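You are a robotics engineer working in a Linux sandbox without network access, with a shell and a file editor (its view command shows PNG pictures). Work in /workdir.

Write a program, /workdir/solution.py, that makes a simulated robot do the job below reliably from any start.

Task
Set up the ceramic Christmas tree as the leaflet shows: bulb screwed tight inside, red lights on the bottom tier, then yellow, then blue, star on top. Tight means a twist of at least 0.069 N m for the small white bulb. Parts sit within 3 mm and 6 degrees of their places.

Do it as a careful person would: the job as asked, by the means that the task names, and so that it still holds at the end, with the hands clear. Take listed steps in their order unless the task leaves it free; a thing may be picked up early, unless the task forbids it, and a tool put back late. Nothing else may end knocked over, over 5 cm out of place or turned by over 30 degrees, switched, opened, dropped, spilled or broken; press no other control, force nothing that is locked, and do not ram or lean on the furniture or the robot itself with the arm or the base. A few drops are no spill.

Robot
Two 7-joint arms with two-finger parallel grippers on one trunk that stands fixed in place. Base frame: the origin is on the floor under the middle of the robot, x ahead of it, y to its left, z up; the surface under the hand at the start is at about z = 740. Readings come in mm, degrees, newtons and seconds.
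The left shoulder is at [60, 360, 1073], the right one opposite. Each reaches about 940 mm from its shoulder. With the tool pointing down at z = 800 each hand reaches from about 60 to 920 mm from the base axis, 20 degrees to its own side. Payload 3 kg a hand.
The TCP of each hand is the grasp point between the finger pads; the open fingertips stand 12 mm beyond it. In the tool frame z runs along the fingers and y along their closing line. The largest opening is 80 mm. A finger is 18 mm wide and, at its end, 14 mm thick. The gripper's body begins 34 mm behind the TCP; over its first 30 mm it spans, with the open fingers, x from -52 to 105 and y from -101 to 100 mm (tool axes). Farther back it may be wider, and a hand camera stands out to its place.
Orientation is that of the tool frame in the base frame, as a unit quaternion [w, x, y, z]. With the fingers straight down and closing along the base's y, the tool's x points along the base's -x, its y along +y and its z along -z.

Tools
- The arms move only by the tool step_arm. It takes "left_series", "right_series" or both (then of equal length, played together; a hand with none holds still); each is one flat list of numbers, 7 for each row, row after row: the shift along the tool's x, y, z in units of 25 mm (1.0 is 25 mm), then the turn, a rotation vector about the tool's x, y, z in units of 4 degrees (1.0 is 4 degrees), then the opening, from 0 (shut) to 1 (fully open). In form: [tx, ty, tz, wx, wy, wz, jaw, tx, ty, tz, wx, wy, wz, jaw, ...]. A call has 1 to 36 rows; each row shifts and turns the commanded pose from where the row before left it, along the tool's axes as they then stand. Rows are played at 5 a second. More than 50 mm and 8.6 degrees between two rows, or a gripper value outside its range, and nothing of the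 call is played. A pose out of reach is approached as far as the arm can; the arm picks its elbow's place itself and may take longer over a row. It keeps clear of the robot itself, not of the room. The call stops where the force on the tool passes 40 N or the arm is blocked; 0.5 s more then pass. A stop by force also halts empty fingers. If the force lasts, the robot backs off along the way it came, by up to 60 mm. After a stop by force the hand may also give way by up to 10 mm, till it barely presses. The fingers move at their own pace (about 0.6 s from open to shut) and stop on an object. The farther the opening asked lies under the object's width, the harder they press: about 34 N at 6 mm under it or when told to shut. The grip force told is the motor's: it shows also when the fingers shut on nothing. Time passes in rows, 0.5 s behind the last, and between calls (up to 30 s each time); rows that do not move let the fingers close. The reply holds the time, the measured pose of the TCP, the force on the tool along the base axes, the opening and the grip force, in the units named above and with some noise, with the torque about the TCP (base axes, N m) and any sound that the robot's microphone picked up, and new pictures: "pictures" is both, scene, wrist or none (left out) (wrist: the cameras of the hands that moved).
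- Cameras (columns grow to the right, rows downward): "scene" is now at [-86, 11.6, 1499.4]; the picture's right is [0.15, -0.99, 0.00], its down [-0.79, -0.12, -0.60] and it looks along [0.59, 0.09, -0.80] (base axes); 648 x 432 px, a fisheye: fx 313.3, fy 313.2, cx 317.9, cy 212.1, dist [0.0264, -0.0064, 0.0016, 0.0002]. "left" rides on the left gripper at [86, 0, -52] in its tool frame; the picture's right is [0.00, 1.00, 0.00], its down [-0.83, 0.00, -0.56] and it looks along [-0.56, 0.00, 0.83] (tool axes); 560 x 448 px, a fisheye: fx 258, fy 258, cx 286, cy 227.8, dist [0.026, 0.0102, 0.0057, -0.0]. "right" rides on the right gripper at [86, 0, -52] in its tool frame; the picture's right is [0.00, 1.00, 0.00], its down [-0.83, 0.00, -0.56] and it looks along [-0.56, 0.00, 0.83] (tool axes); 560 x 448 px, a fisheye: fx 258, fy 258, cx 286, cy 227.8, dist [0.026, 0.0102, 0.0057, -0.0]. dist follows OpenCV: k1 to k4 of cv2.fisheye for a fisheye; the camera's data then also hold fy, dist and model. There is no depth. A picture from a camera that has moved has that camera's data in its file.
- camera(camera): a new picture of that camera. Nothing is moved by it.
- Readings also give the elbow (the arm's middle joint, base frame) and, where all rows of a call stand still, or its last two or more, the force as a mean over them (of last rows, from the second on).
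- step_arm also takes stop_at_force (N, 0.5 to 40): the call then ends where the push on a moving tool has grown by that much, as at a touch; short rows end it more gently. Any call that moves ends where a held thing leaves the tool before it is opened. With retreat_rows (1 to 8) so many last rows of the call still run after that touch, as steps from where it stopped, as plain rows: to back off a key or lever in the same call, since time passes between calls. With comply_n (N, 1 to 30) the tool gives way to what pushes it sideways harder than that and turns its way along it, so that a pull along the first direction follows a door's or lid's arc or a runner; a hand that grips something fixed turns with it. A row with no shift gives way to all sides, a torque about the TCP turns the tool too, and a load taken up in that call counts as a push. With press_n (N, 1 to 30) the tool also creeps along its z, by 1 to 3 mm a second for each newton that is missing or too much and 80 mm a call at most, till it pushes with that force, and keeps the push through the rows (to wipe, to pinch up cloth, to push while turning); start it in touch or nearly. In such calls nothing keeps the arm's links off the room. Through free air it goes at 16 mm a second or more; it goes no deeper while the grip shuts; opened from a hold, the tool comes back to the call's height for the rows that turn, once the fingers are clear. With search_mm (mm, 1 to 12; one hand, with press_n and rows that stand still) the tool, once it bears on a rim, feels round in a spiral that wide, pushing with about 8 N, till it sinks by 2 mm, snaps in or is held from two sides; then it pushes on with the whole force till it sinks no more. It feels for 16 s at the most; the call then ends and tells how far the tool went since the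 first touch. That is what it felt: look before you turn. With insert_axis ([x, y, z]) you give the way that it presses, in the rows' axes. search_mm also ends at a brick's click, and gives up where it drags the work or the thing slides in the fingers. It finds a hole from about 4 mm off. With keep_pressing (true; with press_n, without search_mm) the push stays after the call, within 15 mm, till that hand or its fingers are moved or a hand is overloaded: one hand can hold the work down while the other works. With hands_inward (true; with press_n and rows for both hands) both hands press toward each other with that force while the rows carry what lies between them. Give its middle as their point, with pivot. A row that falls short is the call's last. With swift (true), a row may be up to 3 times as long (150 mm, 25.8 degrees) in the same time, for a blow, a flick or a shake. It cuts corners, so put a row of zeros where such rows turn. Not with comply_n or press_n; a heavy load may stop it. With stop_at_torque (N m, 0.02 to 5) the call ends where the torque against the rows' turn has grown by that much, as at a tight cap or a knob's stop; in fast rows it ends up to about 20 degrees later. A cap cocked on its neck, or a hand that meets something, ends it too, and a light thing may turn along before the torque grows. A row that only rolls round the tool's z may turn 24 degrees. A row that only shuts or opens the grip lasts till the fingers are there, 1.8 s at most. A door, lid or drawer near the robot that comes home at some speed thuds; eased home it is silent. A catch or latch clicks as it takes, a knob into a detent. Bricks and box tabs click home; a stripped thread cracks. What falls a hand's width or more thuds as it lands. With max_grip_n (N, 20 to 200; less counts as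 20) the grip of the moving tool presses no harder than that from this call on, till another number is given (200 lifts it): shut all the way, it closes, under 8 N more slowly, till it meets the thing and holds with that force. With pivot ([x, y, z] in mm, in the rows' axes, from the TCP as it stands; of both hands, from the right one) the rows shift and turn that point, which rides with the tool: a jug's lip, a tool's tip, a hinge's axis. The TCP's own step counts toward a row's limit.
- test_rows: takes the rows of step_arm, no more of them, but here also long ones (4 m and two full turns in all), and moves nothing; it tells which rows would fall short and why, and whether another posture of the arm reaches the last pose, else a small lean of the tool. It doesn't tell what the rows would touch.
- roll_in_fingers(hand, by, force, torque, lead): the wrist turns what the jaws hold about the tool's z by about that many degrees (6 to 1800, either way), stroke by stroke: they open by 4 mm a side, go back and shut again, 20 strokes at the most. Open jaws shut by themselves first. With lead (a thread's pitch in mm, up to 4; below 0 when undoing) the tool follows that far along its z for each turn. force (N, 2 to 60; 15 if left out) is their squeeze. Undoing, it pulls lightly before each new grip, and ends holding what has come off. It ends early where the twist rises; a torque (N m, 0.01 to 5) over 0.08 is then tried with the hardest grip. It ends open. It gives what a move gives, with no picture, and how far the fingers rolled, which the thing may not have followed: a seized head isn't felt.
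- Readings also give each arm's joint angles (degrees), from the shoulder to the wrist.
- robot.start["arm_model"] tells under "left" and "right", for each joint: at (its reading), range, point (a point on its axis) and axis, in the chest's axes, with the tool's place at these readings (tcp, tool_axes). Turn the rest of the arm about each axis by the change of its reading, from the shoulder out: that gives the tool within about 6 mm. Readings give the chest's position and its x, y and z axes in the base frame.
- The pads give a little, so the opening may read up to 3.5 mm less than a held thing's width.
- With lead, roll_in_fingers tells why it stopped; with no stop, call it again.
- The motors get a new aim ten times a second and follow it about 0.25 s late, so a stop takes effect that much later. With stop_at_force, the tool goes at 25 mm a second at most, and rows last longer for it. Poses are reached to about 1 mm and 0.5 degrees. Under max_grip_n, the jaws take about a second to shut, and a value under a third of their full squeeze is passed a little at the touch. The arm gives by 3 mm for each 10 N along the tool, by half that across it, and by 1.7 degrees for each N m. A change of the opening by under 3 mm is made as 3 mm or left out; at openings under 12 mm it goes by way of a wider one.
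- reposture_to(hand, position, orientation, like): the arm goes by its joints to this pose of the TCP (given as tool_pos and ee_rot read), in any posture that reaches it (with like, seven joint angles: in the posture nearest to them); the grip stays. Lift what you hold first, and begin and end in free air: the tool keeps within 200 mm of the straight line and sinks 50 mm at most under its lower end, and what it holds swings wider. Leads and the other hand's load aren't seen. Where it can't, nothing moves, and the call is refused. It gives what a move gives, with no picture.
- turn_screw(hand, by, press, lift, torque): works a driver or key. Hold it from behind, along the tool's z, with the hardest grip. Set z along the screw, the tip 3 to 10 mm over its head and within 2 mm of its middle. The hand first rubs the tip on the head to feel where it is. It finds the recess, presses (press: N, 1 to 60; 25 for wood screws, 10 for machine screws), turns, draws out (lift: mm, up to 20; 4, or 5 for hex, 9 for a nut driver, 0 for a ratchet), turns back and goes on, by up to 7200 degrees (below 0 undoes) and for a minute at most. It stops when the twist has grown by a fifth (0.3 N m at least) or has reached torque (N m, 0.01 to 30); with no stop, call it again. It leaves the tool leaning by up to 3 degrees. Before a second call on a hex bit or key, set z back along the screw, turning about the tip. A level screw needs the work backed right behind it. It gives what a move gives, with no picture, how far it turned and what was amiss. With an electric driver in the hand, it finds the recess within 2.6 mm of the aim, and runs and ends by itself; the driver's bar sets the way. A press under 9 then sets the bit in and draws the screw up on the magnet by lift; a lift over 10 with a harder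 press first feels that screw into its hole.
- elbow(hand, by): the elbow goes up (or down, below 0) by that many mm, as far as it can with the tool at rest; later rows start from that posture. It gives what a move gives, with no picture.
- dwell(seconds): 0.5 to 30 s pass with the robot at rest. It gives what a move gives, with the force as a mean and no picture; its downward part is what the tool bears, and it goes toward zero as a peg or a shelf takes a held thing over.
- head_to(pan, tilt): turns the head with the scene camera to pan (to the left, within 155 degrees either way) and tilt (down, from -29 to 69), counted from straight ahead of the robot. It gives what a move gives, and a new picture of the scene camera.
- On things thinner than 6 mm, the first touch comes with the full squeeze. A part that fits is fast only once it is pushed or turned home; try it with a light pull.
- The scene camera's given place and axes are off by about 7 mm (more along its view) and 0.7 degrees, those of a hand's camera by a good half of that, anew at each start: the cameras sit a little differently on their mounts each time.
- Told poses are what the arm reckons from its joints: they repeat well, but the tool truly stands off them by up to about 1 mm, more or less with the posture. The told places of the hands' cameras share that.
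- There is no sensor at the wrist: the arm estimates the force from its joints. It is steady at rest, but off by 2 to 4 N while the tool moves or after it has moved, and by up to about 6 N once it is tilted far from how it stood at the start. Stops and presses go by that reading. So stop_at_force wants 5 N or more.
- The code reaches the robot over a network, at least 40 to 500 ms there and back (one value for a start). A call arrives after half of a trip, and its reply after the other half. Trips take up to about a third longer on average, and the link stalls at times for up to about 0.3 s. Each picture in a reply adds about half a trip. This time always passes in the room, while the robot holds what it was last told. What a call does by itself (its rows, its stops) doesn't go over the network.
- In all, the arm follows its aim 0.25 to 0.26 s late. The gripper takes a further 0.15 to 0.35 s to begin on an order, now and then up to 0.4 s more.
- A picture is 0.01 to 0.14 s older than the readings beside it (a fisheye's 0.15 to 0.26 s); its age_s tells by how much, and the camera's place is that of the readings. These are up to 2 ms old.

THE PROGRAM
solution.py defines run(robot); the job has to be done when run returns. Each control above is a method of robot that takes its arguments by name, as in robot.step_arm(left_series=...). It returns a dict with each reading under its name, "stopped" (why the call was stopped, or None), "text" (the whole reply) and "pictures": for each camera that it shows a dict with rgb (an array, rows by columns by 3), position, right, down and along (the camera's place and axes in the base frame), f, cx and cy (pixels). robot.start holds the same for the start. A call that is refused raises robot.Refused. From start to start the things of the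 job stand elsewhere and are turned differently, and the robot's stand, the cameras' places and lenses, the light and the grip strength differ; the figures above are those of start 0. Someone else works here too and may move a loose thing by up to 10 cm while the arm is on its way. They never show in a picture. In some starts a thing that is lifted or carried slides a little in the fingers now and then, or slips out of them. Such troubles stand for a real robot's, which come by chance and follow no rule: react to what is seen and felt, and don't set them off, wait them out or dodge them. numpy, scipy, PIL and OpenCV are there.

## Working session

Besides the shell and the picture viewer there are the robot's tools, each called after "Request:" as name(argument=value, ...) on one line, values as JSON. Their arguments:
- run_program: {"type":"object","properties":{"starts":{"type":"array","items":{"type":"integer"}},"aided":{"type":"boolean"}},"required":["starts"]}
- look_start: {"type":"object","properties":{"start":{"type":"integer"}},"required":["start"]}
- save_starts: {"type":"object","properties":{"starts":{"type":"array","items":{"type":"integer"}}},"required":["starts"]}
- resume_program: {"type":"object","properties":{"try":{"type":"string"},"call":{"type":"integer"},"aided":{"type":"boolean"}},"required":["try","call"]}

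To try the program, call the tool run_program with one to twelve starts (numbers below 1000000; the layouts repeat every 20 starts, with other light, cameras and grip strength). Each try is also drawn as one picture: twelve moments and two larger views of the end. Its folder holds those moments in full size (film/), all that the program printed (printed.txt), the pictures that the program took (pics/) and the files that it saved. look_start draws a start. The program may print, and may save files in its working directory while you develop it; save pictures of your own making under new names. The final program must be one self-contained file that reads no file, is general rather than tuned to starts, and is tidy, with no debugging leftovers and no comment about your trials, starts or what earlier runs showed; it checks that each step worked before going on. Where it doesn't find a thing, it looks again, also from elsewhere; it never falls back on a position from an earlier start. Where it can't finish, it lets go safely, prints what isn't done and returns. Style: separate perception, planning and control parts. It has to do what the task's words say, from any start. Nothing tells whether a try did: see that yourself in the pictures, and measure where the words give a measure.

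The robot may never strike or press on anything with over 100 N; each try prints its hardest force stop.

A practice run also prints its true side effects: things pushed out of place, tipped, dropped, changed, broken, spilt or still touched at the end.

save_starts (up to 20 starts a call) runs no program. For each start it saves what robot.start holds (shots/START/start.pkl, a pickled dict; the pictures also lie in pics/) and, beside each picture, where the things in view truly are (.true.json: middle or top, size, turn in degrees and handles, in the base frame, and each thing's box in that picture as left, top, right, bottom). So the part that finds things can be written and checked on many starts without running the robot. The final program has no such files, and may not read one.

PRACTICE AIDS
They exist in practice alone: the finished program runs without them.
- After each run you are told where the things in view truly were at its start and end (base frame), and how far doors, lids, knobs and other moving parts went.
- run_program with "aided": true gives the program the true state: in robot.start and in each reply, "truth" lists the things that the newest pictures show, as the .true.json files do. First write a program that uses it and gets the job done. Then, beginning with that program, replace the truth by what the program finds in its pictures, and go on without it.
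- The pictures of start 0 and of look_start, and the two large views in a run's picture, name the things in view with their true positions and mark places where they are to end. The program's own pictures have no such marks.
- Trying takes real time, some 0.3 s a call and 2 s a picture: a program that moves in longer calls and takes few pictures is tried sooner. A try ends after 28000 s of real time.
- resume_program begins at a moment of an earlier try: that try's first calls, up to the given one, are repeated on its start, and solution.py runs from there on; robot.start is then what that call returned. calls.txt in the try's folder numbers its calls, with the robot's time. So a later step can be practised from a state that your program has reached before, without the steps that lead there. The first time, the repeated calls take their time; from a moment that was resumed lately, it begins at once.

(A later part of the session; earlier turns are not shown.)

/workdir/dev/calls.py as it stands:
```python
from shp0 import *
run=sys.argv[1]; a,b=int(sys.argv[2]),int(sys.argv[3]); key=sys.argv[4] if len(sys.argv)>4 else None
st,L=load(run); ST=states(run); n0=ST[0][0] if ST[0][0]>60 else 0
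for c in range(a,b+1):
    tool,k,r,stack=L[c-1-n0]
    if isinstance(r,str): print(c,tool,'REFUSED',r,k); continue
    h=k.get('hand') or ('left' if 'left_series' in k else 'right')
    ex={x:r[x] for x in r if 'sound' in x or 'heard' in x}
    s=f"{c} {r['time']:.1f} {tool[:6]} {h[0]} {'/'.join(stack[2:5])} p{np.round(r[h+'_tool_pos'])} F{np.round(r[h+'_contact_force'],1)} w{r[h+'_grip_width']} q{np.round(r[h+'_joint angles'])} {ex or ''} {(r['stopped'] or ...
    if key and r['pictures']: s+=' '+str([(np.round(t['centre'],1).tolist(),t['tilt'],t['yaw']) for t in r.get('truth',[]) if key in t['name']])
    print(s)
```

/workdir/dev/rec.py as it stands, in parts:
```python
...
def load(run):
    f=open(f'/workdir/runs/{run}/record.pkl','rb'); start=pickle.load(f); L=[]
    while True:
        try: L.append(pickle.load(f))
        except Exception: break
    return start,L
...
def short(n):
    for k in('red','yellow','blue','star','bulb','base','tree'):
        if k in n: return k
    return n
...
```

```bash
cd /workdir/dev; cat src/40_planning.py src/50_control.py
```

```text
# ======================================================================================
# Planning: postures, clearances, paths and grips
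# ======================================================================================

SIDES = {"left": 1, "right": -1}
OTHER_SIDE = {"left": "right", "right": "left"}


class Arm:
    """The kinematics of one arm, for many postures at once."""

    NEUTRAL = np.array([10, 10, 5, 110, 0, 70, -45.0])
    PULL = np.array([120, 120, 90, 200, 110, 200, 300.0])
    COMFORT = np.array([(-120, 120), (-70, 70), (-120, 120), (50, 150), (-120, 120), (35, 150),
                        (-185, 95.0)])
    SEEDS = np.array([NEUTRAL, (50, 30, -40, 100, 50, 70, 0), (-30, 30, 50, 100, -50, 70, 0)])
    RADII = np.array([55, 55, 60, 55, 55, 80, 80, 80, 90, 80.0])

    def __init__(self, start, side):
        model = start["arm_model"][side]
        chest = Pose(start["chest position"], np.transpose(start["chest axes"]))
        self.zero = np.array(model["at"], float)
        self.limits = np.array(model["range"], float) + (6, -6)
        self.limits[3, 0], self.limits[5, 0] = 25, 16    # neither stretched nor a straight wrist
        self.points = chest.apply(model["point"])
        self.axes = unit(np.array(model["axis"]) @ chest.R.T)
        self.cross = np.array([np.cross(np.eye(3), axis) for axis in self.axes])
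        self.tool = chest @ Pose(model["tcp"],
                                 Rotation.from_matrix(np.transpose(model["tool_axes"])).as_matrix())
        self.rest = self.solve(np.array([(330, SIDES[side] * 520, 1150)]), DOWN[None])[0][0]

    def chain(self, q):
        """The tool's places and orientations, and the joints' points and axes."""
        a = np.radians(q - self.zero)[..., None, None]
        turns = np.eye(3) + np.sin(a) * self.cross + (1 - np.cos(a)) * (self.cross @ self.cross)
        R, shift = np.tile(np.eye(3), (len(q), 1, 1)), np.zeros((len(q), 3))
        points, axes = np.empty((len(q), 7, 3)), np.empty((len(q), 7, 3))
        for i in range(7):
            points[:, i], axes[:, i] = R @ self.points[i] + shift, R @ self.axes[i]
            R = R @ turns[:, i]
            shift = points[:, i] - R @ self.points[i]
        return R @ self.tool.p + shift, R @ self.tool.R, points, axes

    def pose(self, q):
        p, R, _, _ = self.chain(q[None])
        return Pose(p[0], R[0])

    def balls(self, q):
        """The middles of balls that cover the wrist, the forearm and the upper arm."""
        p, R, points, axes = self.chain(q)
        shoulder, elbow, wrist = points[:, 1], points[:, 3], points[:, 5]
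        return np.stack([p - 180 * R[..., 2], p - 230 * R[..., 2], wrist,
                         wrist - 55 * axes[:, 5], wrist + 55 * axes[:, 5],
                         *[wrist + t * (elbow - wrist) for t in (0.3, 0.5, 0.75, 1)],
                         (shoulder + elbow) / 2], 1)

    def strain(self, q):
        """How awkward the postures are, and the slope of that."""
        over = (q - np.clip(q, *self.COMFORT.T)) / 15
        off = (q - self.NEUTRAL) / self.PULL
        return (over ** 2 + off ** 2).sum(1), 2 * over / 15 + 2 * off / self.PULL

    def settle(self, p, R, q, steps, easing):
        """Moves postures onto the poses; gives them with their strain, infinite if they fail."""
        q, middle = q.copy(), self.limits[6].mean()
        for step in range(steps + 1):
            at, facing, points, axes = self.chain(q)
            error = np.hstack([(p - at) / 300,
                               Rotation.from_matrix(R @ facing.swapaxes(1, 2)).as_rotvec()])
            if step == steps:
                break
            J = np.concatenate([np.cross(axes, at[:, None] - points) / 300, axes], 2)
            ease = np.clip(-self.strain(q)[1] * easing * (step < steps - 4), -0.15, 0.15)
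            rest = error - np.einsum("nij,ni->nj", J, ease)
            weights = np.linalg.solve(J.swapaxes(1, 2) @ J + 0.002 * np.eye(6), rest[..., None])
            change = ease + (J @ weights)[..., 0]
            q += np.degrees(change / np.maximum(1, np.abs(change).max(1, keepdims=True) / 0.5))
            q[:, 6] = (q[:, 6] - middle + 180) % 360 - 180 + middle
            q[:, :6] = np.clip(q[:, :6], *self.limits[:6].T)
        reached = (np.abs(error).max(1) < 0.003) & (np.abs(q[:, 6] - middle)
                                                    < self.limits[6, 1] - middle)
        return q, np.where(reached, self.strain(q)[0], np.inf)

    def solve(self, p, R):
        """The least awkward posture for each pose."""
        count, seeds = len(p), len(self.SEEDS)
        q, strain = self.settle(np.repeat(p, seeds, 0), np.repeat(R, seeds, 0),
                                np.tile(self.SEEDS, (count, 1)), 30, 3.0)
        best = np.arange(count) * seeds + strain.reshape(count, seeds).argmin(1)
        return q[best], strain[best]


class Space:
    """The room as one hand finds it: obstacles, its opening, and what it carries."""

    BODY = np.vstack([block.surface(14) for block in HAND_BLOCKS])
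    BODY_MARGIN, ARM_MARGIN, FAR = 3, 8, 30

    def __init__(self, arm, things, opening, load=None):
        self.arm, self.things = arm, things
        blocks = finger_blocks(opening)
        fingers = [b.surface(4) for b in blocks[:2]] + [b.surface(8) for b in blocks[2:]]
        near = np.vstack(fingers + ([load.points()] if load else []))
        self.cloud = np.vstack([near, self.BODY])
        self.margins = np.r_[np.zeros(len(near)), np.full(len(self.BODY), self.BODY_MARGIN)]

    def gaps(self, points, margins):
        """For each set of points, its least gap to the obstacles and that to the floors."""
        flat, margins = points.reshape(-1, 3), np.tile(margins, len(points))
        reach = margins.max() + self.FAR
        gaps = np.full((2, len(flat)), float(self.FAR))
        low, high = flat.min(0) - reach, flat.max(0) + reach
        for thing in self.things:
            corners = thing.points()
            first, last = corners.min(0), corners.max(0)
            if (first > high).any() or (last < low).any():
                continue
            near = np.flatnonzero(flat[:, 2] < last[2] + reach)
            for i in (0, 1):
                near = near[(flat[near, i] > first[i] - reach) & (flat[near, i] < last[i] + reach)]
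            if len(near):
                row = gaps[int(thing.floor)]
                row[near] = np.minimum(row[near], thing.distance(flat[near]) - margins[near])
        return gaps.reshape(2, len(points), -1).min(2)

    def hand_gaps(self, p, R):
        return self.gaps(self.cloud @ R.swapaxes(1, 2) + p[:, None], self.margins)

    def arm_gap(self, q):
        return self.gaps(self.arm.balls(q), self.arm.RADII + self.ARM_MARGIN).min(0)

    def posture_gap(self, q):
        return np.minimum(self.hand_gaps(*self.arm.chain(q)[:2]).min(0), self.arm_gap(q))

    def rate(self, routes, least=1.0, ample=6.0):
        """Rates routes, which are lists of tool poses of one length, passed in straight lines.

        Gives a score for each (minus infinity if it can't be done) and its first posture.
        """
        p = np.array([[pose.p for pose in route] for route in routes])
        R = np.array([[pose.R for pose in route] for route in routes])
        gap, strain = np.full(len(routes), float(ample)), np.zeros(len(routes))
        q, first = np.zeros((2, len(routes), 7))
        for k in reversed(range(p.shape[1])):
            live = np.flatnonzero(gap >= least)
            if len(live):
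                to_things, to_floors = self.hand_gaps(p[live, k], R[live, k])
                gap[live] = np.minimum(gap[live], np.where(to_floors > 0.3, to_things, -np.inf))
        # The postures are followed from the last pose back to the first, and then forth again.
        live, last = np.flatnonzero(gap >= least), p.shape[1] - 1
        for step in range(2 * last + 1):
            k = abs(last - step)
            if not len(live):
                break
            if step == 0:
                found, cost = self.arm.solve(p[live, k], R[live, k])
            else:
                found, cost = self.arm.settle(p[live, k], R[live, k], q[live], 8, 0.0)
                cost[np.abs(found - q[live]).max(1) > 100] = np.inf
            cost[self.arm_gap(found) < 0] = np.inf
            q[live], strain[live] = found, np.maximum(strain[live], cost)
            if k == 0:
                first = q.copy()
            live = live[np.isfinite(cost)]
        return np.where(gap >= least, gap - ample - strain, -np.inf), first

    def transit(self, start, goal):
        """Postures that lead from one to the other by straight moves of the joints."""
        wanted = min(20, *self.posture_gap(np.array([start, goal]))) - 2

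        def clear(*postures):
            return all(self.posture_gap(np.linspace(a, b, 2 + int(np.abs(b - a).max() / 3))).min()
                       >= wanted for a, b in zip(postures, postures[1:]))

        def raised(q, height):
            pose = self.arm.pose(q)
            p = np.array([[*pose.p[:2], max(height, pose.p[2] + 10)]])
            return self.arm.settle(p, pose.R[None], q[None], 12, 0.0)[0][0]

        if clear(start, goal):
            return [goal]
        lowest = min(self.arm.pose(q).p[2] for q in (start, goal))
        heights = lowest + np.array([50, 100, 170, 250, 330])
        for height in heights:
            first, last = raised(start, height), raised(goal, height)
            for way in ([first], [last], [first, last]):
                if clear(start, *way, goal):
                    return [*way, goal]
        random = np.random.default_rng(0)
        for _ in range(150):
            first, last = (raised(q, random.choice(heights)) for q in (start, goal))
            between = np.clip((first + last) / 2 + random.normal(0, 25, 7), *self.arm.limits.T)
            if clear(first, between, last) and clear(start, first) and clear(last, goal):
                return [first, between, last, goal]
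        raise Setback("there is no free way for the arm")


def arm_as_things(arm, q, pose, opening):
    """An arm with its hand, as obstacles for the other one."""
    return [Thing("arm", Balls(arm.balls(q[None])[0], arm.RADII), Pose()),
            *hand_as_things(pose, opening)]


# ======================================================================================
# Control
# ======================================================================================

class Link:
    """Calls the robot and keeps its newest readings."""

    def __init__(self, robot):
        self.robot, self.readings = robot, dict(robot.start)

    def call(self, tool, **arguments):
        try:
            reply = getattr(self.robot, tool)(**arguments)
        except self.robot.Refused as refusal:
            raise Refusal(f"{tool} was refused: {refusal}") from None
        self.readings.update(reply)
        return reply


class Hand:
    """One arm with its gripper and its camera."""

    ROWS_PER_CALL = 36
    LONGEST_SWING = 50      # of any joint but the last, in one change of posture
    FREE_AIR = TABLE_HEIGHT + 295

    def __init__(self, link, side):
        self.link, self.side = link, side
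        self.arm = Arm(link.robot.start, side)
        self.mount = CAMERA_MOUNT
        self.opening = FULLY_OPEN
        self.load = self.grip = None    # the thing it holds, and how
        self.hold = None                # that thing's pose in the tool frame

    def reading(self, name):
        return np.array(self.link.readings[f"{self.side}_{name}"], float)

    @property
    def pose(self):
        w, x, y, z = self.reading("ee_rot")
        return Pose(self.reading("tool_pos"), Rotation.from_quat([x, y, z, w]).as_matrix())

    @property
    def posture(self):
        return self.reading("joint angles")

    @property
    def width(self):
        return float(self.reading("grip_width"))

    def carried(self):
        """What it holds, in the tool frame."""
        return self.load and Thing(self.load.name, self.load.shape, self.hold)

    def call(self, tool, **arguments):
        reply = self.link.call(tool, **arguments)
        if self.load and (self.width < 2 or "left the tool" in (reply["stopped"] or "")):
            name, self.load = self.load.name, None
            raise Setback(f"the {name} part slipped out of the fingers")
        return reply

    def play(self, steps, pictures="none", **options):
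        """Plays steps (shift, rotation); gives the last reply."""
        rows = [[*shift / 25, *rotation / 4, self.opening / FULLY_OPEN]
                for shift, rotation in steps]
        for first in range(0, len(rows), self.ROWS_PER_CALL):
            batch = rows[first:first + self.ROWS_PER_CALL]
            reply = self.call(
                "step_arm", **{f"{self.side}_series": np.ravel(batch).tolist()}, **options,
                pictures=pictures if first + len(batch) == len(rows) else "none")
            if reply["stopped"]:
                break
        return reply

    def steps_through(self, poses, step, turn_step):
        path = [self.pose]
        for pose in poses:
            path += path[-1].path_to(pose, step, turn_step)
        return [a.step_to(b) for a, b in zip(path, path[1:])]

    def pause(self, rows):
        return [(np.zeros(3), np.zeros(3))] * rows

    def move(self, *poses, step=25, turn_step=8, settle=0, tolerance=4, **options):
        """Goes through the poses in straight lines."""
        reply = self.play(self.steps_through(poses, step, turn_step) + self.pause(settle), **options)
        if reply["stopped"]:
            raise Setback(f"the {self.side} hand was stopped: {reply['stopped']}")
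        if "out of reach" in reply["text"] and np.linalg.norm(poses[-1].p - self.pose.p) > tolerance:
            raise Setback(f"the {self.side} arm doesn't reach there")
        return reply

    def feel(self, *poses, force=7, step=5):
        """Goes slowly through the poses till it meets something; tells how far it fell short."""
        self.play(self.steps_through(poses, step, 4), stop_at_force=force)
        return np.linalg.norm(poses[-1].p - self.pose.p)

    def reposture(self, q):
        """Lets the arm find its own way to the posture; tells whether it found one."""
        pose = self.arm.pose(q)
        x, y, z, w = Rotation.from_matrix(pose.R).as_quat().tolist()
        try:
            reply = self.call("reposture_to", hand=self.side, position=pose.p.tolist(),
                              orientation=[w, x, y, z], like=q.tolist())
        except Refusal:
            return False
        if reply["stopped"]:
            raise Setback(f"the {self.side} arm was stopped: {reply['stopped']}")
        return True

    def swing(self, first, last):
        """Goes from one posture to the other. Low down, the tool is led along the planned path."""
        p, R, _, _ = self.arm.chain(np.linspace(first, last, 11))
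        if p[:, 2].min() < self.FREE_AIR or not self.reposture(last):
            turns = np.degrees(Rotation.from_matrix(R[1:] @ R[:-1].swapaxes(1, 2)).magnitude())
            rows = 10 * max(np.linalg.norm(np.diff(p, axis=0), axis=1).max() / 45, turns.max() / 8)
            self.move(*map(self.arm.pose, np.linspace(first, last, 2 + int(rows))[1:]),
                      step=49, turn_step=8.5, tolerance=40)
            if np.abs(self.posture - last).max() > 12:
                self.reposture(last)
        if np.linalg.norm(self.pose.p - p[-1]) > 10:
            raise Setback(f"the {self.side} arm didn't arrive")

    def follow(self, postures):
        """Goes through the postures by straight moves of the joints."""
        for goal in postures:
            count = 1 + int(np.abs(goal - self.posture)[:6].max() / self.LONGEST_SWING)
            for first, last in itertools.pairwise(np.linspace(self.posture, goal, count + 1)):
                self.swing(first, last)

    def set_opening(self, opening, **options):
        self.opening = opening
        self.play(self.pause(1), **options)

    def grasp(self, thing, grip, force):
        """Shuts the fingers on the thing, and checks that they have it."""
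        self.set_opening(0, max_grip_n=force)
        if not -4.5 < self.width - grip.width < 3:
            raise Setback(f"the fingers didn't get hold of the {thing.name} part")
        self.load, self.grip = thing, grip
        self.hold = grip.centred(self.pose.inverse() @ thing.pose)

    def release(self):
        self.load = None
        self.set_opening(self.grip.opening)

    def twist(self, torque, pitch):
        """Screws in what is between the fingers; tells whether the torque was reached."""
        reply = self.call("roll_in_fingers", hand=self.side, by=1800, force=15, torque=torque,
                          lead=pitch)
        self.opening = self.width
        return "rose to the torque" in reply["text"]

    def look(self, *poses, **options):
        """Goes through the poses, comes to rest and takes a picture."""
        reply = self.move(*poses, settle=2, pictures="wrist", **options)
        return View(reply["pictures"][self.side], self.pose, self.mount,
                    self.width - 3 * bool(self.load))    # the pads bulge round what they hold
```

```bash
cd /workdir/dev; export OMP_NUM_THREADS=1 OPENBLAS_NUM_THREADS=1; sed -n 1,400p ../runs/033_start61/log.txt | awk '$1>=215 && $1<=275' | cut -c1-160; python3 calls.py 033_start61 232 246
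```

```text
 217   500    feel short (0.2,0.1,-0.2) dF(-0.3,0.4,-0.1)
 218   501    follow (-0.3,0.3,-0.6) q0.78
 222   507    accepted 2 q0.98
 222   507 TAKE red right g0 (431,-136,758) t0 s-0.7
 229   519    confirm red d(-0.1,1.9,-0.0) t0.1 q1.00 err(0.5,0.9,1.1) tt0
 230   520    refind red d(-0.3,0.4,-0.3) t0.0 q1.07 err(0.2,1.3,0.8) tt0
 232   524    feel short (0.1,-0.1,-0.0) dF(-0.1,0.8,0.2)
 233   525    refine red d(-0.3,-1.3,-1.0) t0.1 q0.97 err(-0.0,0.0,0.2) tt0
 234   527    grasp w10.6 off(-0.9,0.0,1.5) a0.1
 236   529  INSERT
 240   539    stopped: stopped in row 9 (right hand): the arm was blocked (hand on something outside); the commanded pose is now the measured one
 240   539 !! the right hand was stopped: stopped in row 9 (right hand): the arm was blocked (hand on something outside); the commanded pose is now the measured
 241   542    feel short (-0.5,0.0,-0.8) dF(2.4,-0.9,-2.3)
 244   548 SURVEY
 267   587    tray (590.6,178.4,750.2) tree (591.2,108.9,784.0) base (591.2,108.8,750.0) loose 10 filled 2
 267   587  INSERT
 272   625    refind tree d(0.8,0.3,0.2) t0.0 q0.96 err(2.0,-1.9,1.7) tt0
 272   625    follow (-0.1,-0.1,-0.0) q0.93
 275   629    feel short (-0.7,0.1,-0.2) dF(0.9,0.0,-0.7)
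232 523.7 step_a r call/play/feel p[ 431. -130.  768.] F[0.6 2.2 0.1] w20.9 q[   9.   32.   28.  128.  -41.   56. -186.]  
233 524.8 step_a r call/play/move p[ 431. -130.  768.] F[0.4 2.1 0.1] w20.9 q[   9.   32.   28.  128.  -41.   56. -186.]  
234 526.6 step_a r call/play/set_opening p[ 431. -130.  768.] F[0.4 2.1 0.1] w10.6 q[   9.   32.   28.  128.  -41.   56. -186.]  
235 528.1 step_a r call/play/move p[ 431. -131.  788.] F[-0.7  1.1 -1.5] w10.6 q[   8.   29.   29.  129.  -39.   58. -188.]  
236 529.1 step_a r call/play/move p[ 431. -129.  818.] F[-0.6  1.  -2.3] w10.6 q[   6.   24.   31.  130.  -35.   60. -191.]  
237 533.0 step_a r call/play/move p[ 430. -130. 1068.] F[ 0.1  1.  -1.2] w10.6 q[ -45.   47.  103.  118.  -47.  110. -181.]  
238 533.9 repost r call/reposture/swing p[ 431. -129. 1068.] F[-0.4  0.9 -1.4] w10.6 q[ -45.   47.  103.  118.  -47.  110. -181.]  
239 536.6 step_a r call/play/move p[424. -68. 915.] F[-0.6 -0.9 -0.7] w10.6 q[ -10.   47.   61.  103.  -31.  104. -113.]  
240 539.0 step_a r call/play/move p[440. -46. 847.] F[-2.1  1.2 -0.2] w10.6 q[  5.  52.  44.  93. -26. 102. -66.]  stopped in row 9 (right hand): the arm w
241 541.5 step_a r call/play/feel p[439. -46. 886.] F[ 0.3  0.3 -2.5] w10.6 q[  4.  48.  46.  93. -24. 105. -66.]  
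242 544.0 step_a r call/play/move p[ 486. -334. 1047.] F[-0.4  0.7 -0.9] w10.6 q[-21.   1.  32. 120. -16.  92. -44.]  
243 545.4 repost r call/reposture/swing p[ 486. -334. 1046.] F[-0.5  0.5 -0.4] w10.6 q[-21.   1.  32. 120. -16.  92. -44.]  
244 547.7 repost r call/reposture/swing p[ 330. -520. 1150.] F[-0.3 -0.6  0.2] w10.6 q[-17. -46. -10. 147.  -8.  79. -23.]  
245 549.2 step_a l call/play/set_opening p[ 330.  520. 1150.] F[ 0.1  0.3 -0.7] w79.8 q[-17. -46. -10. 147.  -8.  79. -23.]  
246 551.8 repost l call/reposture/swing p[ 467.  380. 1061.] F[-0.4  0.2 -2.2] w79.8 q[ -0. -14.  -2. 133.  -1.  77.  -2.]  
```

```bash
cd /workdir/dev; cat src/42_grips.py
```

```text
# ---- Grips, and the choice of hand, grip and place

class Grip:
    """A way to hold a thing: its pose in the tool frame and its width between the pads.

    The pads meet its axis at the height, at that point of the tool frame. With a positive slant
    its lower end turns toward the hand's camera. A slight skew goes away as the fingers close;
    with a skew of 90 they take it by its ends. A flat thing is turned in line with the pads.
    """

    def __init__(self, width, height, point, slant=0, roll=0, skew=0, flat=False):
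        R = turn(Y, slant) @ DOWN @ turn(X, skew) @ turn(Z, roll)
        self.pose = Pose(point - height * R[:, 2], R)
        self.width, self.height, self.cost = width, height, min(abs(skew), 45) / 10
        self.opening, self.flat = width + 9 + abs(skew) % 90 / 3, flat

    def centred(self, hold):
        """The thing's pose in the tool frame, once the pads have closed on it."""
        contact = hold.apply(self.height * Z)
        axis = unit(hold.axis * (1, 0, 1)) if abs(hold.axis[1]) < 0.5 else hold.axis
        hold = adjusted(hold, np.r_[-contact[1] * Y, np.degrees(np.cross(hold.axis, axis))], contact)
        if self.flat:
            hold = hold.stepped(rotation=-np.degrees(np.arctan(hold.R[1, 0] / hold.R[1, 1])) * Z)
        return hold


def lying_grip(name, slant, height, width=None, **more):
    """A grip on a lying part, with the pads' lower corners as near the floor as they may go."""
    lean, radius = slant % 180 - 90, LYING_HEIGHTS[name]
    side, slope = (1 if lean > 0 else -1), np.tan(np.radians(abs(lean))) + 1e-6
    rise = min(radius - 0.8, 7)
    middle = (min(rise / slope, 18 * np.hypot(1, slope) - rise * slope) - rise * slope) / 2
    point = (9 * side, 0, FINGERTIP) - turn(Y, lean) @ (side * middle, 0, rise)
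    return Grip(width or 2 * radius, height, point, slant, **more)


# Grips with which a part can be put in its place, and further ones that only serve to move it.
GRIPS = {"bulb": [lying_grip("bulb", slant, 27) for slant in (-70, -80, -90)]
         + [Grip(21, 27, 7 * Z, slant) for slant in (50, 30, 0, -45)],
         "star": [Grip(10, 33, 4 * Z, slant, flat=True) for slant in (30, 15, 0, -30)]
         + [lying_grip("star", slant, 22, 25, roll=90) for slant in (-90, -80)]}
SPARE_GRIPS = {"bulb": [lying_grip("bulb", side * slant, 27, skew=skew) for skew in (0, 22, -22)
                        for slant in (90, 70, 110, 125) for side in (1, -1)]
               + [lying_grip("bulb", slant, 24, 47, skew=90) for slant in (90, 65, 115)],
               "star": [lying_grip("star", slant, 24, 25, roll=90) for slant in (80, 115, -115)]}
for colour in COLOURS:
    GRIPS[colour] = ([Grip(11.6, 20, 8 * Z, slant) for slant in (30, 20, 10, 0)]
                     + [lying_grip(colour, slant, 20.5) for slant in (-70, -80, -90)]
                     + [Grip(11.6, 20, 8 * Z, -45)])
    SPARE_GRIPS[colour] = (
        [lying_grip(colour, slant, 20, skew=skew) for skew in (0, 22, -22)
         for slant in (80, 70, 60, 50, 100, 110, 120, -100, -110, -120, -130, -136)]
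        + [lying_grip(colour, slant, 17, 34, skew=skew) for skew in (90, -90)
           for slant in (90, 70, 55, 45, 40, 110)]
        + [lying_grip(colour, slant, height, skew=skew) for height in (17, 14.5)
           for skew in (0, 11, -11) for slant in (90, -90)]
        + [Grip(11.6, 20, 8 * Z, -25)])
CARRYING_GRIPS = {"tree": Grip(35, 156, 0 * Z), "base": Grip(58, 39, 8 * Z)}
SCREWING_GRIP = Grip(21, 32, 0 * Z)

# A way for a hand: to which goal, at what roll about the goal's axis, and through which poses.
# The last of them is the tool's pose at the goal; the posture is that for the first.
Way = collections.namedtuple("Way", "goal roll route score side posture", defaults=[None] * 3)


def back(tool, distance, up=0):
    """The tool drawn back along its fingers, and raised."""
    return tool.stepped(-distance * Z).moved(up * Z)


def pick_route(tool):
    return [back(tool, *step) for step in
            ((110, 0), (40, 0), (20, 0), (10, 0), (0, 50), (0, 25), (0, 10), (0, 0))]


def put_route(tool):
    return [back(tool, *step) for step in
            ((50, 80), (35, 35), (15, 22), (0, 14), (35, 0), (15, 0), (0, 0))]


def carry_route(tool, target, height):
    """From one pose to the other, at that height of the TCP."""
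    first, last = (Pose((*pose.p[:2], height), R) for pose, R in
                   ((tool, straightened(tool).R), (target, target.R)))
    shift, rotation = first.step_to(last)
    return [first.stepped(shift * k / 4, rotation * k / 4) for k in range(5)] + [target]


def straightened(pose):
    """The pose, turned so that its axis is plumb."""
    plumb = Z * np.sign(pose.axis[2])
    return Pose(pose.p, turn(np.degrees(np.cross(pose.axis, plumb))) @ pose.R)


def tool_for(goal, roll, hold):
    """The tool's pose when what it holds is at the goal, rolled about its own axis."""
    return goal.stepped(rotation=roll * Z) @ hold.inverse()


def best_of(ways):
    return max(filter(None, ways), key=lambda way: way.score, default=None)


class Planner:
    """Chooses among the ways to take and to place things, with the other arm at rest."""

    AMPLE = -1.5        # the score of a way that needs no bettering
    ROLLS = range(0, 360, 15)

    def __init__(self, arms, scene, ignored=()):
        self.arms, self.scene, self.ignored = arms, scene, ignored

    def choose(self, side, ways, opening, without=(), least=1.5, costs=0):
        """The best of the ways that keep the least gap to all things, or None."""
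        if not ways:
            return None
        other = self.arms[OTHER_SIDE[side]]
        resting = arm_as_things(other, other.rest, other.pose(other.rest), FULLY_OPEN)
        space = Space(self.arms[side], self.scene.things([*without, *self.ignored]) + resting,
                      opening)
        scores, postures = space.rate([way.route for way in ways], least)
        scores -= np.add(costs, [self.drawback(way.route[-1]) for way in ways])
        k = scores.argmax()
        if np.isfinite(scores[k]):
            return ways[k]._replace(score=scores[k], side=side, posture=postures[k])
        return None

    def drawback(self, tool):
        """Jaws that aren't level count against a pose, as does a mishap there; two rule it out."""
        steps = (np.linalg.norm(tool.step_to(pose), axis=1) / (25, 35) for pose in self.scene.mishaps)
        mishaps = sum(np.exp(-step @ step) for step in steps)
        return 10 * abs(tool.R[2, 1]) + 3 * mishaps if mishaps < 1.5 else np.inf

    def pick(self, side, part, grip, least=1.5, near=None):
        """The best way to grip the part from above; with near, only ways close to that pose."""
        if part.name == "star":
            frame, rolls = part.pose, (0, 180)
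        else:
            frame, rolls = Pose.along(part.pose.p, part.pose.axis), self.ROLLS
        sunk = self.scene.floor_under(part.middle) - part.points()[:, 2].min()
        frame = frame.moved(np.clip(sunk, 0, 2) * Z)
        tools = {roll: tool_for(frame, roll, grip.pose) for roll in rolls}
        ways = [Way(part, roll, pick_route(tool)) for roll, tool in tools.items()
                if tool.axis[2] < -0.62 and not (near and np.linalg.norm(near.step_to(tool)[1]) > 25)]
        return self.choose(side, ways, grip.opening, [part], least)

    def picks(self, part, grips, least=1.5):
        """All ways to take the part, each with its grip."""
        for grip, side in itertools.product(grips, self.arms):
            if pick := self.pick(side, part, grip, least):
                yield pick, grip

    def put(self, side, name, grip, hold=None, least=1.5):
        """The best way to set a small part into a place that is meant for it."""
        ways = [Way(key, roll, put_route(tool_for(place, roll, hold or grip.pose)))
                for key, place in self.scene.places(name).items()
                for roll in ((0, 180) if name == "star" else self.ROLLS)]
        return self.choose(side, ways, grip.opening, least=least)

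    def direct_pick(self, part):
        """The best way to take the part so that it can be put in its place, with its grip."""
        best, grips = (-np.inf, None), GRIPS[part.name]
        for pick, grip in self.picks(part, grips):
            if put := self.put(pick.side, part.name, grip):
                score = pick.score + put.score - grips.index(grip) / 3
                if score > best[0]:
                    best = (score, (pick, grip))
                if score > 2 * self.AMPLE:
                    break
        return best[1]

    def any_pick(self, part, least=1.5):
        """The best way to take the part at all, with its grip."""
        return max(self.picks(part, GRIPS[part.name] + SPARE_GRIPS[part.name], least),
                   key=lambda pair: pair[0].score - pair[1].cost, default=None)

    def obstacle_to(self, part):
        """A loose part or the tree that has to go before the part can be taken, or None."""
        near = [thing for thing in (*self.scene.loose, self.scene.tree)
                if thing is not part and thing.distance(part.middle) < 200]
        near.sort(key=lambda thing: (thing is self.scene.tree, thing.distance(part.middle)))
        for count, thing in enumerate(near, 1):
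            if Planner(self.arms, self.scene, near[:count]).any_pick(part):
                return thing
        return None

    def tree_turn(self, part):
        """A pose for the tree, turned so that the part can be put in, or None."""
        best = (-np.inf, None)
        for pick, grip in self.picks(part, GRIPS[part.name]):
            for angle in sorted(range(-165, 181, 15), key=abs)[1:]:
                pose = self.scene.tree.pose.stepped(rotation=angle * Z)
                put = Planner(self.arms, self.scene.with_tree_at(pose)).put(
                    pick.side, part.name, grip, least=2)
                if put and put.score - abs(angle) / 60 > best[0]:
                    best = (put.score - abs(angle) / 60, pose)
            if best[1]:
                break
        return best[1]

    def carry(self, thing, goals, lift):
        """The best way to carry the tree or the base, upright, to one of the poses."""
        grip, ways = CARRYING_GRIPS[thing.name], []
        for goal, roll in itertools.product(goals, self.ROLLS):
            tool, target = (tool_for(pose, roll, grip.pose) for pose in (thing.pose, goal))
            path = carry_route(tool, target, max(tool.p[2], target.p[2]) + lift)
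            ways.append(Way(goal, roll, [back(tool, 110), tool, *path]))
        return best_of(self.choose(side, ways, grip.opening, [thing]) for side in self.arms)

    def free_spots(self, thing, radius, room):
        """Level spots on the tray and the table with that room round a thing, the nearest first."""
        scene = self.scene
        local = grid(np.arange(radius - TABLE_FRONT, 131, 15), np.arange(-420, 421, 15), [0])
        beyond = (np.abs(local) - TRAY.high)[:, :2].max(1)
        local[:, 2] = -TRAY_HEIGHT * (beyond > 0)
        spots = scene.tray.pose.apply(local[(beyond < -min(radius, 50)) | (beyond > radius + 5)])
        spots = spots[spots[:, 0] > 320]
        for other, height in itertools.product(scene.things([thing]), (8, 25)):
            if not other.floor:
                spots = spots[other.distance(spots + height * Z) > radius + room]
        return spots[np.argsort(np.linalg.norm(spots - thing.pose.p, axis=1))]

    def aside(self, side, part, grip, hold):
        """A way to put a part down where either hand can take it again with the plainest grip.

        The part's pose tells where it is, and whether it is to stand or to lie.
        """
        scene, axis, lying = self.scene, part.pose.axis, part.pose.tilt > 45
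        if lying:
            level = turn(Z, -heading_of(axis)) @ turn(unit(np.cross(Z, axis)), 90 - part.pose.tilt)
            resting = Pose((-BULK[part.name], 0, LYING_HEIGHTS[part.name]), level @ part.pose.R)
            headings = np.arange(-105, 106, 15)
        else:
            resting, headings = Pose(R=straightened(part.pose).R), np.arange(0, 360, 30)
        spots = self.free_spots(part, 25, 20)
        for thing, room in ((scene.base, 170), (scene.tree, 130), (scene.leaflet, 130)):
            spots = spots[thing.distance(spots + 10 * Z) > room]
        best = (-1, None)
        for spot in spots[::max(1, len(spots) // 25)]:
            goals = [Pose(spot, turn(Z, heading)) @ resting for heading in headings]
            ways = [Way(goal, 0, pick_route(goal.moved(Z) @ hold.inverse())) for goal in goals]
            if way := self.choose(side, ways, grip.opening, costs=lying * abs(headings) / 60):
                moved = Thing(part.name, part.shape, way.goal)
                grip_then = next(self.picks(moved, GRIPS[part.name]), (None, grip))[1]
                hands = sum(pick.score > -4 for pick, _ in self.picks(moved, [grip_then]))
                best = max(best, (hands, way), key=lambda pair: pair[0])
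                if hands == 2:
                    break
        return best[1]

    def tree_aside(self, part):
        """The best way to set the tree down far from the part and clear of the base."""
        tree = self.scene.tree
        spots = [spot for spot in self.free_spots(tree, 90, 12)
                 if flat_distance(spot, part.middle) > 280
                 and flat_distance(spot, self.scene.base.pose.p) > 200]
        goals = [Pose(spot, straightened(tree.pose).R) for spot in spots[:60:6]]
        return next(filter(None, (self.carry(tree, [goal], 90) for goal in goals)), None)

    def steadier_base(self):
        """A pose near by where the base stands more surely on the tray or off it, or None."""
        scene, base = self.scene, self.scene.base
        shifts = grid(*[np.arange(-40, 41, 5)] * 2, [0])
        shifts = shifts[np.argsort(np.linalg.norm(shifts, axis=1))]
        spots = base.pose.p + shifts[np.linalg.norm(shifts, axis=1) <= 40]
        beyond = (np.abs(scene.tray.pose.local(spots)) - TRAY.high)[:, :2].max(1)
        support = np.where(beyond > 65, 40, np.minimum(-beyond, 40))
        if support[0] > 30:
            return None
        for other in scene.things([base]):
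            if not other.floor:
                support[other.distance(np.c_[spots[:, :2], np.full(len(spots), scene.height + 18)])
                        < 68] = -100
        best = spots[support.argmax()]
        if support.max() < max(support[0] + 10, 8):
            return None
        return Pose((*best[:2], scene.floor_under(best)), straightened(base.pose).R)

    def parts_in_the_way(self):
        """The loose parts that would be out of reach with the tree on its base."""
        future = self.scene.with_tree_at(self.scene.tree_place())
        future.filled = set(range(len(HOLES) - 1))
        planner = Planner(self.arms, future)
        return [part for part in self.scene.loose
                if future.tree.distance(part.points()).min() < 8
                or not any(planner.picks(part, GRIPS[part.name] + SPARE_GRIPS[part.name]))]
```

```bash
cd /workdir/dev; export OMP_NUM_THREADS=1 OPENBLAS_NUM_THREADS=1; cat > x1.py <<'EOF'
from shp0 import *
st,L=load('033_start61')
for c in (237,238,239,240,241):
    tool,k,r,stack=L[c-1]
    print(c,tool,stack)
    print(r['text'])
    if 'right_series' in k: print(np.round(np.reshape(k['right_series'],(-1,7)),2))
    print([(short(t['name']),np.round(t['centre']).tolist()) for t in r.get('truth',[])])
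EOF
python3 x1.py; cat shp0.py | head -20; cat ../runs/033_start61/printed.txt; ls ../runs/033_start61/film
```

```text
237 step_arm ['call', 'g', 'call', 'play', 'move', 'swing', 'follow', 'travel', 'begin', 'insert', 'g', 'step']
time: 533.0
left_tool_pos: [330.2, 519.6, 1149.6]
left_ee_rot: [0.0, 0.0, 1.0, 0.002]
left_contact_force: [0.1, 1.0, -0.7]
left_ft_torque: [0.04, -0.14, -0.1]
left_grip_width: 20.9
left_finger_force: 0.0
left_joint angles: [-17.0, -46.3, -10.3, 147.0, -7.7, 78.9, -22.6]
left_elbow: [-109.0, 324.1, 1350.0]
right_tool_pos: [430.5, -130.2, 1067.7]
right_ee_rot: [0.157, 0.768, 0.586, -0.206]
right_contact_force: [0.1, 1.0, -1.2]
right_ft_torque: [-0.08, 0.24, -0.03]
right_grip_width: 10.6
right_finger_force: 17.2
right_joint angles: [-45.4, 47.3, 103.1, 118.1, -47.0, 110.1, -180.9]
right_elbow: [271.1, -460.0, 1301.2]
right joints allow a turn about the tool's z of: [320.0, -50.0]
chest position: [-0.0, 0.1, 1072.9]
chest axes: [[1.0, 0.0, -0.0001], [0.0, 1.0, 0.0001], [0.0001, -0.0001, 1.0]]
head pan, tilt: [15.7, 53.5]
[[-0.66  0.47 -1.33 -0.07 -0.06  0.16  0.  ]
 [-0.71  0.33 -1.32 -0.05 -0.03  0.11  0.  ]
 [-0.74  0.18 -1.29 -0.01 -0.01  0.06  0.  ]
 [-0.76  0.02 -1.25  0.02  0.    0.01  0.  ]
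 [-0.76 -0.14 -1.2   0.04  0.02 -0.05  0.  ]
 [-0.74 -0.3  -1.14  0.05  0.03 -0.11  0.  ]
 [-0.7  -0.45 -1.08  0.06  0.03 -0.17  0.  ]]
[('base', [590.0, 110.0, 770.0]), ('tree', [590.0, 110.0, 876.0]), ('red', [386.0, -61.0, 757.0]), ('red', [636.0, 179.0, 805.0]), ('red', [595.0, 26.0, 805.0]), ('red', [462.0, 4.0, 755.0]), ('red', [429.0, -136.0, 1056.0]), ('yellow', [340.0, 43.0, 757.0]), ('yellow', [414.0, -212.0, 757.0]), ('yellow', [668.0, -89.0, 766.0]), ('yellow', [505.0, -248.0, 757.0]), ('blue', [692.0, -10.0, 766.0]), ('blue', [709.0, 186.0, 766.0]), ('blue', [455.0, 166.0, 757.0]), ('star', [640.0, -180.0, 780.0]), ('bulb', [590.0, 110.0, 798.0])]
238 reposture_to ['call', 'g', 'call', 'reposture', 'swing', 'follow', 'travel', 'begin', 'insert', 'g', 'step', 'g']
time: 533.9
left_tool_pos: [330.1, 519.7, 1149.5]
left_ee_rot: [0.0, 0.0, 1.0, 0.002]
left_contact_force: [0.2, 1.1, -0.8]
left_ft_torque: [0.03, -0.13, -0.11]
left_grip_width: 20.9
left_finger_force: 0.0
left_joint angles: [-17.0, -46.3, -10.3, 147.0, -7.7, 78.9, -22.6]
left_elbow: [-109.0, 324.1, 1350.0]
right_tool_pos: [430.7, -129.1, 1068.4]
right_ee_rot: [0.157, 0.767, 0.586, -0.207]
right_contact_force: [-0.4, 0.9, -1.4]
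right_ft_torque: [-0.01, 0.06, -0.02]
right_grip_width: 10.6
right_finger_force: 17.9
right_joint angles: [-45.0, 47.1, 102.9, 117.7, -46.8, 110.3, -180.9]
right_elbow: [272.1, -458.0, 1300.8]
chest position: [-0.1, 0.2, 1072.9]
chest axes: [[1.0, 0.0, 0.0], [0.0, 1.0, 0.0], [0.0, 0.0, 1.0]]
head pan, tilt: [15.7, 53.5]
[('base', [590.0, 110.0, 770.0]), ('tree', [590.0, 110.0, 876.0]), ('red', [386.0, -61.0, 757.0]), ('red', [636.0, 179.0, 805.0]), ('red', [595.0, 26.0, 805.0]), ('red', [462.0, 4.0, 755.0]), ('red', [429.0, -134.0, 1057.0]), ('yellow', [340.0, 43.0, 757.0]), ('yellow', [414.0, -212.0, 757.0]), ('yellow', [668.0, -89.0, 766.0]), ('yellow', [505.0, -248.0, 757.0]), ('blue', [692.0, -10.0, 766.0]), ('blue', [709.0, 186.0, 766.0]), ('blue', [455.0, 166.0, 757.0]), ('star', [640.0, -180.0, 780.0]), ('bulb', [590.0, 110.0, 798.0])]
239 step_arm ['call', 'g', 'call', 'play', 'move', 'swing', 'follow', 'travel', 'begin', 'insert', 'g', 'step']
time: 536.6
left_tool_pos: [330.1, 519.6, 1149.6]
left_ee_rot: [0.0, 0.0, 1.0, 0.002]
left_contact_force: [0.5, 0.6, -0.8]
left_ft_torque: [0.08, -0.08, -0.19]
left_grip_width: 20.9
left_finger_force: 0.1
left_joint angles: [-17.0, -46.3, -10.2, 147.0, -7.7, 78.9, -22.6]
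left_elbow: [-109.0, 324.1, 1350.0]
right_tool_pos: [424.3, -67.5, 914.6]
right_ee_rot: [0.288, 0.918, -0.003, -0.271]
right_contact_force: [-0.6, -0.9, -0.7]
right_ft_torque: [0.21, 0.17, 0.16]
right_grip_width: 10.6
right_finger_force: 17.4
right_joint angles: [-10.4, 46.6, 61.0, 103.3, -30.6, 103.7, -113.1]
right_elbow: [326.0, -335.0, 1260.9]
right joints allow a turn about the tool's z of: [250.0, -120.0]
chest position: [-0.1, 0.1, 1072.9]
chest axes: [[1.0, 0.0001, 0.0], [-0.0001, 1.0, 0.0001], [0.0, -0.0001, 1.0]]
head pan, tilt: [15.7, 53.5]
[[ 0.59 -0.09  0.38  0.67 -0.28  1.56  0.  ]
 [ 0.57 -0.14  0.39  0.59 -0.36  1.58  0.  ]
 [ 0.55 -0.19  0.39  0.5  -0.44  1.63  0.  ]
 [ 0.52 -0.23  0.39  0.4  -0.5   1.67  0.  ]
 [ 0.49 -0.27  0.39  0.3  -0.54  1.72  0.  ]
 [ 0.45 -0.31  0.38  0.2  -0.55  1.76  0.  ]
 [ 0.42 -0.34  0.38  0.1  -0.54  1.81  0.  ]
 [ 0.38 -0.36  0.37  0.01 -0.52  1.85  0.  ]
 [ 0.34 -0.38  0.35 -0.07 -0.47  1.9   0.  ]
 [ 0.3  -0.39  0.33 -0.14 -0.42  1.94  0.  ]]
[('base', [590.0, 110.0, 770.0]), ('tree', [590.0, 110.0, 876.0]), ('red', [386.0, -61.0, 757.0]), ('red', [636.0, 179.0, 805.0]), ('red', [595.0, 26.0, 805.0]), ('red', [462.0, 4.0, 755.0]), ('red', [418.0, -74.0, 906.0]), ('yellow', [340.0, 43.0, 757.0]), ('yellow', [414.0, -212.0, 757.0]), ('yellow', [668.0, -89.0, 766.0]), ('yellow', [505.0, -248.0, 757.0]), ('blue', [692.0, -10.0, 766.0]), ('blue', [709.0, 186.0, 766.0]), ('blue', [455.0, 166.0, 757.0]), ('star', [640.0, -180.0, 780.0]), ('bulb', [590.0, 110.0, 798.0])]
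240 step_arm ['call', 'g', 'call', 'play', 'move', 'swing', 'follow', 'travel', 'begin', 'insert', 'g', 'step']
time: 539.0
left_tool_pos: [329.8, 519.6, 1149.7]
left_ee_rot: [0.0, -0.001, 1.0, 0.002]
left_contact_force: [0.5, -0.6, -1.0]
left_ft_torque: [0.18, -0.08, -0.12]
left_grip_width: 20.9
left_finger_force: 0.1
left_joint angles: [-17.0, -46.3, -10.3, 147.0, -7.7, 78.9, -22.6]
left_elbow: [-109.0, 324.1, 1350.0]
right_tool_pos: [439.8, -46.0, 846.8]
right_ee_rot: [0.406, 0.807, -0.404, -0.141]
right_contact_force: [-2.1, 1.2, -0.2]
right_ft_torque: [0.04, -0.01, 0.25]
right_grip_width: 10.6
right_finger_force: 17.5
right_joint angles: [5.1, 51.7, 44.1, 93.0, -26.5, 102.1, -65.6]
right_elbow: [338.1, -277.1, 1223.0]
right joints allow a turn about the tool's z of: [250.0, -160.0]
the right wrist leant on something, up to 42 N
chest position: [-0.4, -0.0, 1072.9]
chest axes: [[1.0, 0.0, 0.0003], [0.0, 1.0, 0.0002], [-0.0003, -0.0002, 1.0]]
head pan, tilt: [15.7, 53.5]
hardest press of base, trunk or arm so far: 41 N
stops so far: 1
stopped in row 9 (right hand): the arm was blocked (hand on something outside); the commanded pose is now the measured one
[[ 0.22 -0.35  0.23 -0.11 -0.25  1.59  0.  ]
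 [ 0.18 -0.34  0.24 -0.17 -0.24  1.67  0.  ]
 [ 0.16 -0.35  0.22 -0.18 -0.19  1.7   0.  ]
 [ 0.13 -0.35  0.2  -0.18 -0.14  1.72  0.  ]
 [ 0.1  -0.34  0.18 -0.17 -0.09  1.74  0.  ]
 [ 0.08 -0.34  0.15 -0.15 -0.05  1.76  0.  ]
 [ 0.05 -0.33  0.13 -0.12 -0.01  1.78  0.  ]
 [ 0.03 -0.32  0.1  -0.08  0.02  1.8   0.  ]
 [ 0.   -0.31  0.06 -0.04  0.04  1.81  0.  ]
 [-0.02 -0.3   0.03  0.01  0.06  1.82  0.  ]
 [-0.04 -0.28 -0.01  0.06  0.06  1.83  0.  ]
 [-0.06 -0.26 -0.04  0.11  0.04  1.83  0.  ]]
[('base', [590.0, 110.0, 770.0]), ('tree', [594.0, 112.0, 878.0]), ('red', [386.0, -61.0, 757.0]), ('red', [637.0, 179.0, 803.0]), ('red', [596.0, 27.0, 808.0]), ('red', [462.0, 4.0, 755.0]), ('red', [433.0, -53.0, 839.0]), ('yellow', [340.0, 43.0, 757.0]), ('yellow', [414.0, -212.0, 757.0]), ('yellow', [668.0, -89.0, 766.0]), ('yellow', [505.0, -248.0, 757.0]), ('blue', [692.0, -10.0, 766.0]), ('blue', [709.0, 186.0, 766.0]), ('blue', [455.0, 166.0, 757.0]), ('star', [640.0, -180.0, 780.0]), ('bulb', [590.0, 110.0, 798.0])]
241 step_arm ['call', 'g', 'call', 'play', 'feel', 'g', 'withdraw', 'run', 'run', 'run', '<module>', '_run_code']
time: 541.5
left_tool_pos: [330.1, 519.7, 1149.5]
left_ee_rot: [0.0, 0.0, 1.0, 0.002]
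left_contact_force: [0.6, -0.2, -1.0]
left_ft_torque: [0.11, -0.07, -0.09]
left_grip_width: 20.9
left_finger_force: 0.1
left_joint angles: [-17.0, -46.3, -10.3, 147.0, -7.7, 78.9, -22.6]
left_elbow: [-109.0, 324.1, 1350.0]
right_tool_pos: [439.3, -46.0, 886.0]
right_ee_rot: [0.407, 0.807, -0.403, -0.142]
right_contact_force: [0.3, 0.3, -2.5]
right_ft_torque: [-0.04, 0.3, -0.06]
right_grip_width: 10.6
right_finger_force: 17.5
right_joint angles: [4.1, 47.8, 45.7, 93.4, -24.4, 105.2, -66.3]
right_elbow: [327.9, -281.9, 1242.9]
right joints allow a turn about the tool's z of: [200.0, -170.0]
the right wrist leant on something, up to 7 N
chest position: [-0.1, 0.2, 1072.9]
chest axes: [[1.0, 0.0, 0.0], [0.0, 1.0, 0.0], [0.0, 0.0, 1.0]]
head pan, tilt: [15.7, 53.5]
hardest press of base, trunk or arm so far: 41 N
stops so far: 1
[[ 0.02  0.14 -0.11  0.    0.    0.    0.  ]
 [ 0.02  0.14 -0.11  0.    0.    0.    0.  ]
 [ 0.02  0.14 -0.11  0.    0.    0.    0.  ]
 [ 0.02  0.14 -0.11  0.    0.    0.    0.  ]
 [ 0.02  0.14 -0.11  0.    0.    0.    0.  ]
 [ 0.02  0.14 -0.11  0.    0.    0.    0.  ]
 [ 0.02  0.14 -0.11  0.    0.    0.    0.  ]
 [ 0.02  0.14 -0.11  0.    0.    0.    0.  ]
 [ 0.02  0.14 -0.11  0.    0.    0.    0.  ]]
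[('base', [590.0, 110.0, 770.0]), ('tree', [590.0, 111.0, 876.0]), ('red', [386.0, -61.0, 757.0]), ('red', [637.0, 179.0, 805.0]), ('red', [596.0, 26.0, 805.0]), ('red', [462.0, 4.0, 755.0]), ('red', [433.0, -53.0, 878.0]), ('yellow', [340.0, 43.0, 757.0]), ('yellow', [414.0, -212.0, 757.0]), ('yellow', [668.0, -89.0, 766.0]), ('yellow', [505.0, -248.0, 757.0]), ('blue', [692.0, -10.0, 766.0]), ('blue', [709.0, 186.0, 766.0]), ('blue', [455.0, 166.0, 757.0]), ('star', [640.0, -180.0, 780.0]), ('bulb', [590.0, 110.0, 798.0])]
from t_surv import *
BA=pickle.load(open('ba2.pkl','rb'))
def old(run,st,tag=None):
    out=[]
    for p in pickle.load(open(f'/workdir/runs/{run}/shots.pkl','rb')):
        if p['cam']=='scene' or (tag is not None and p['tag']!=tag): continue
        h=p['cam']; d=BA[st,h][0]; v=View(p,toolpose(C,p['state'],h),CAMERA_MOUNT.stepped(d[:3],d[3:]),p['state'][h+'_grip_width']); v.tag=p['tag']; v.side=h; out.append(v)
    return out
def crops(V,things,size=60,out=420,n=4,f='a.png'):
    I=[]
    for v,t in zip(V,things if isinstance(things,list) else [things]*len(V)):
        c=v.project(t.middle); half=size*258/np.linalg.norm(v.camera.p-t.middle); k=out/2/half
        A=np.array([[k,0,out/2-k*c[0]],[0,k,out/2-k*c[1]]]); im=cv2.warpAffine(v.rgb,A,(out,out),flags=cv2.INTER_CUBIC)
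        P=v.project(t.pose.apply(HOLES)) if t.name=='holes' else np.vstack([v.project(p) for _,p,_ in edges_of(t.name)(v,t.pose)])
        for u in P@A[:,:2].T+A[:,2]: cv2.circle(im,tuple(np.int32(np.round(u))),1,(255,0,255) if t.name!='red' else (0,255,255),-1)
        I.append(im[::-1,::-1])
    while len(I)%n: I.append(I[0]*0)
    cv2.imwrite(f,np.vstack([np.hstack(I[k:k+n]) for k in range(0,len(I),n)])[...,::-1])
if __name__=='__main__':
    V=old('013_start0',0); print([(v.tag,v.side[0]) for v in V])
Looking again: the right hand was stopped: stopped in row 9 (right hand): the arm was blocked (hand on something outside); the commanded pose is now the measured one.
real 1424 s, cpu 130 s
00_0s.png
01_40s.png
02_64s.png
03_98s.png
04_172s.png
05_319s.png
06_398s.png
07_549s.png
08_766s.png
09_994s.png
10_1104s.png
11_1269s.png
```

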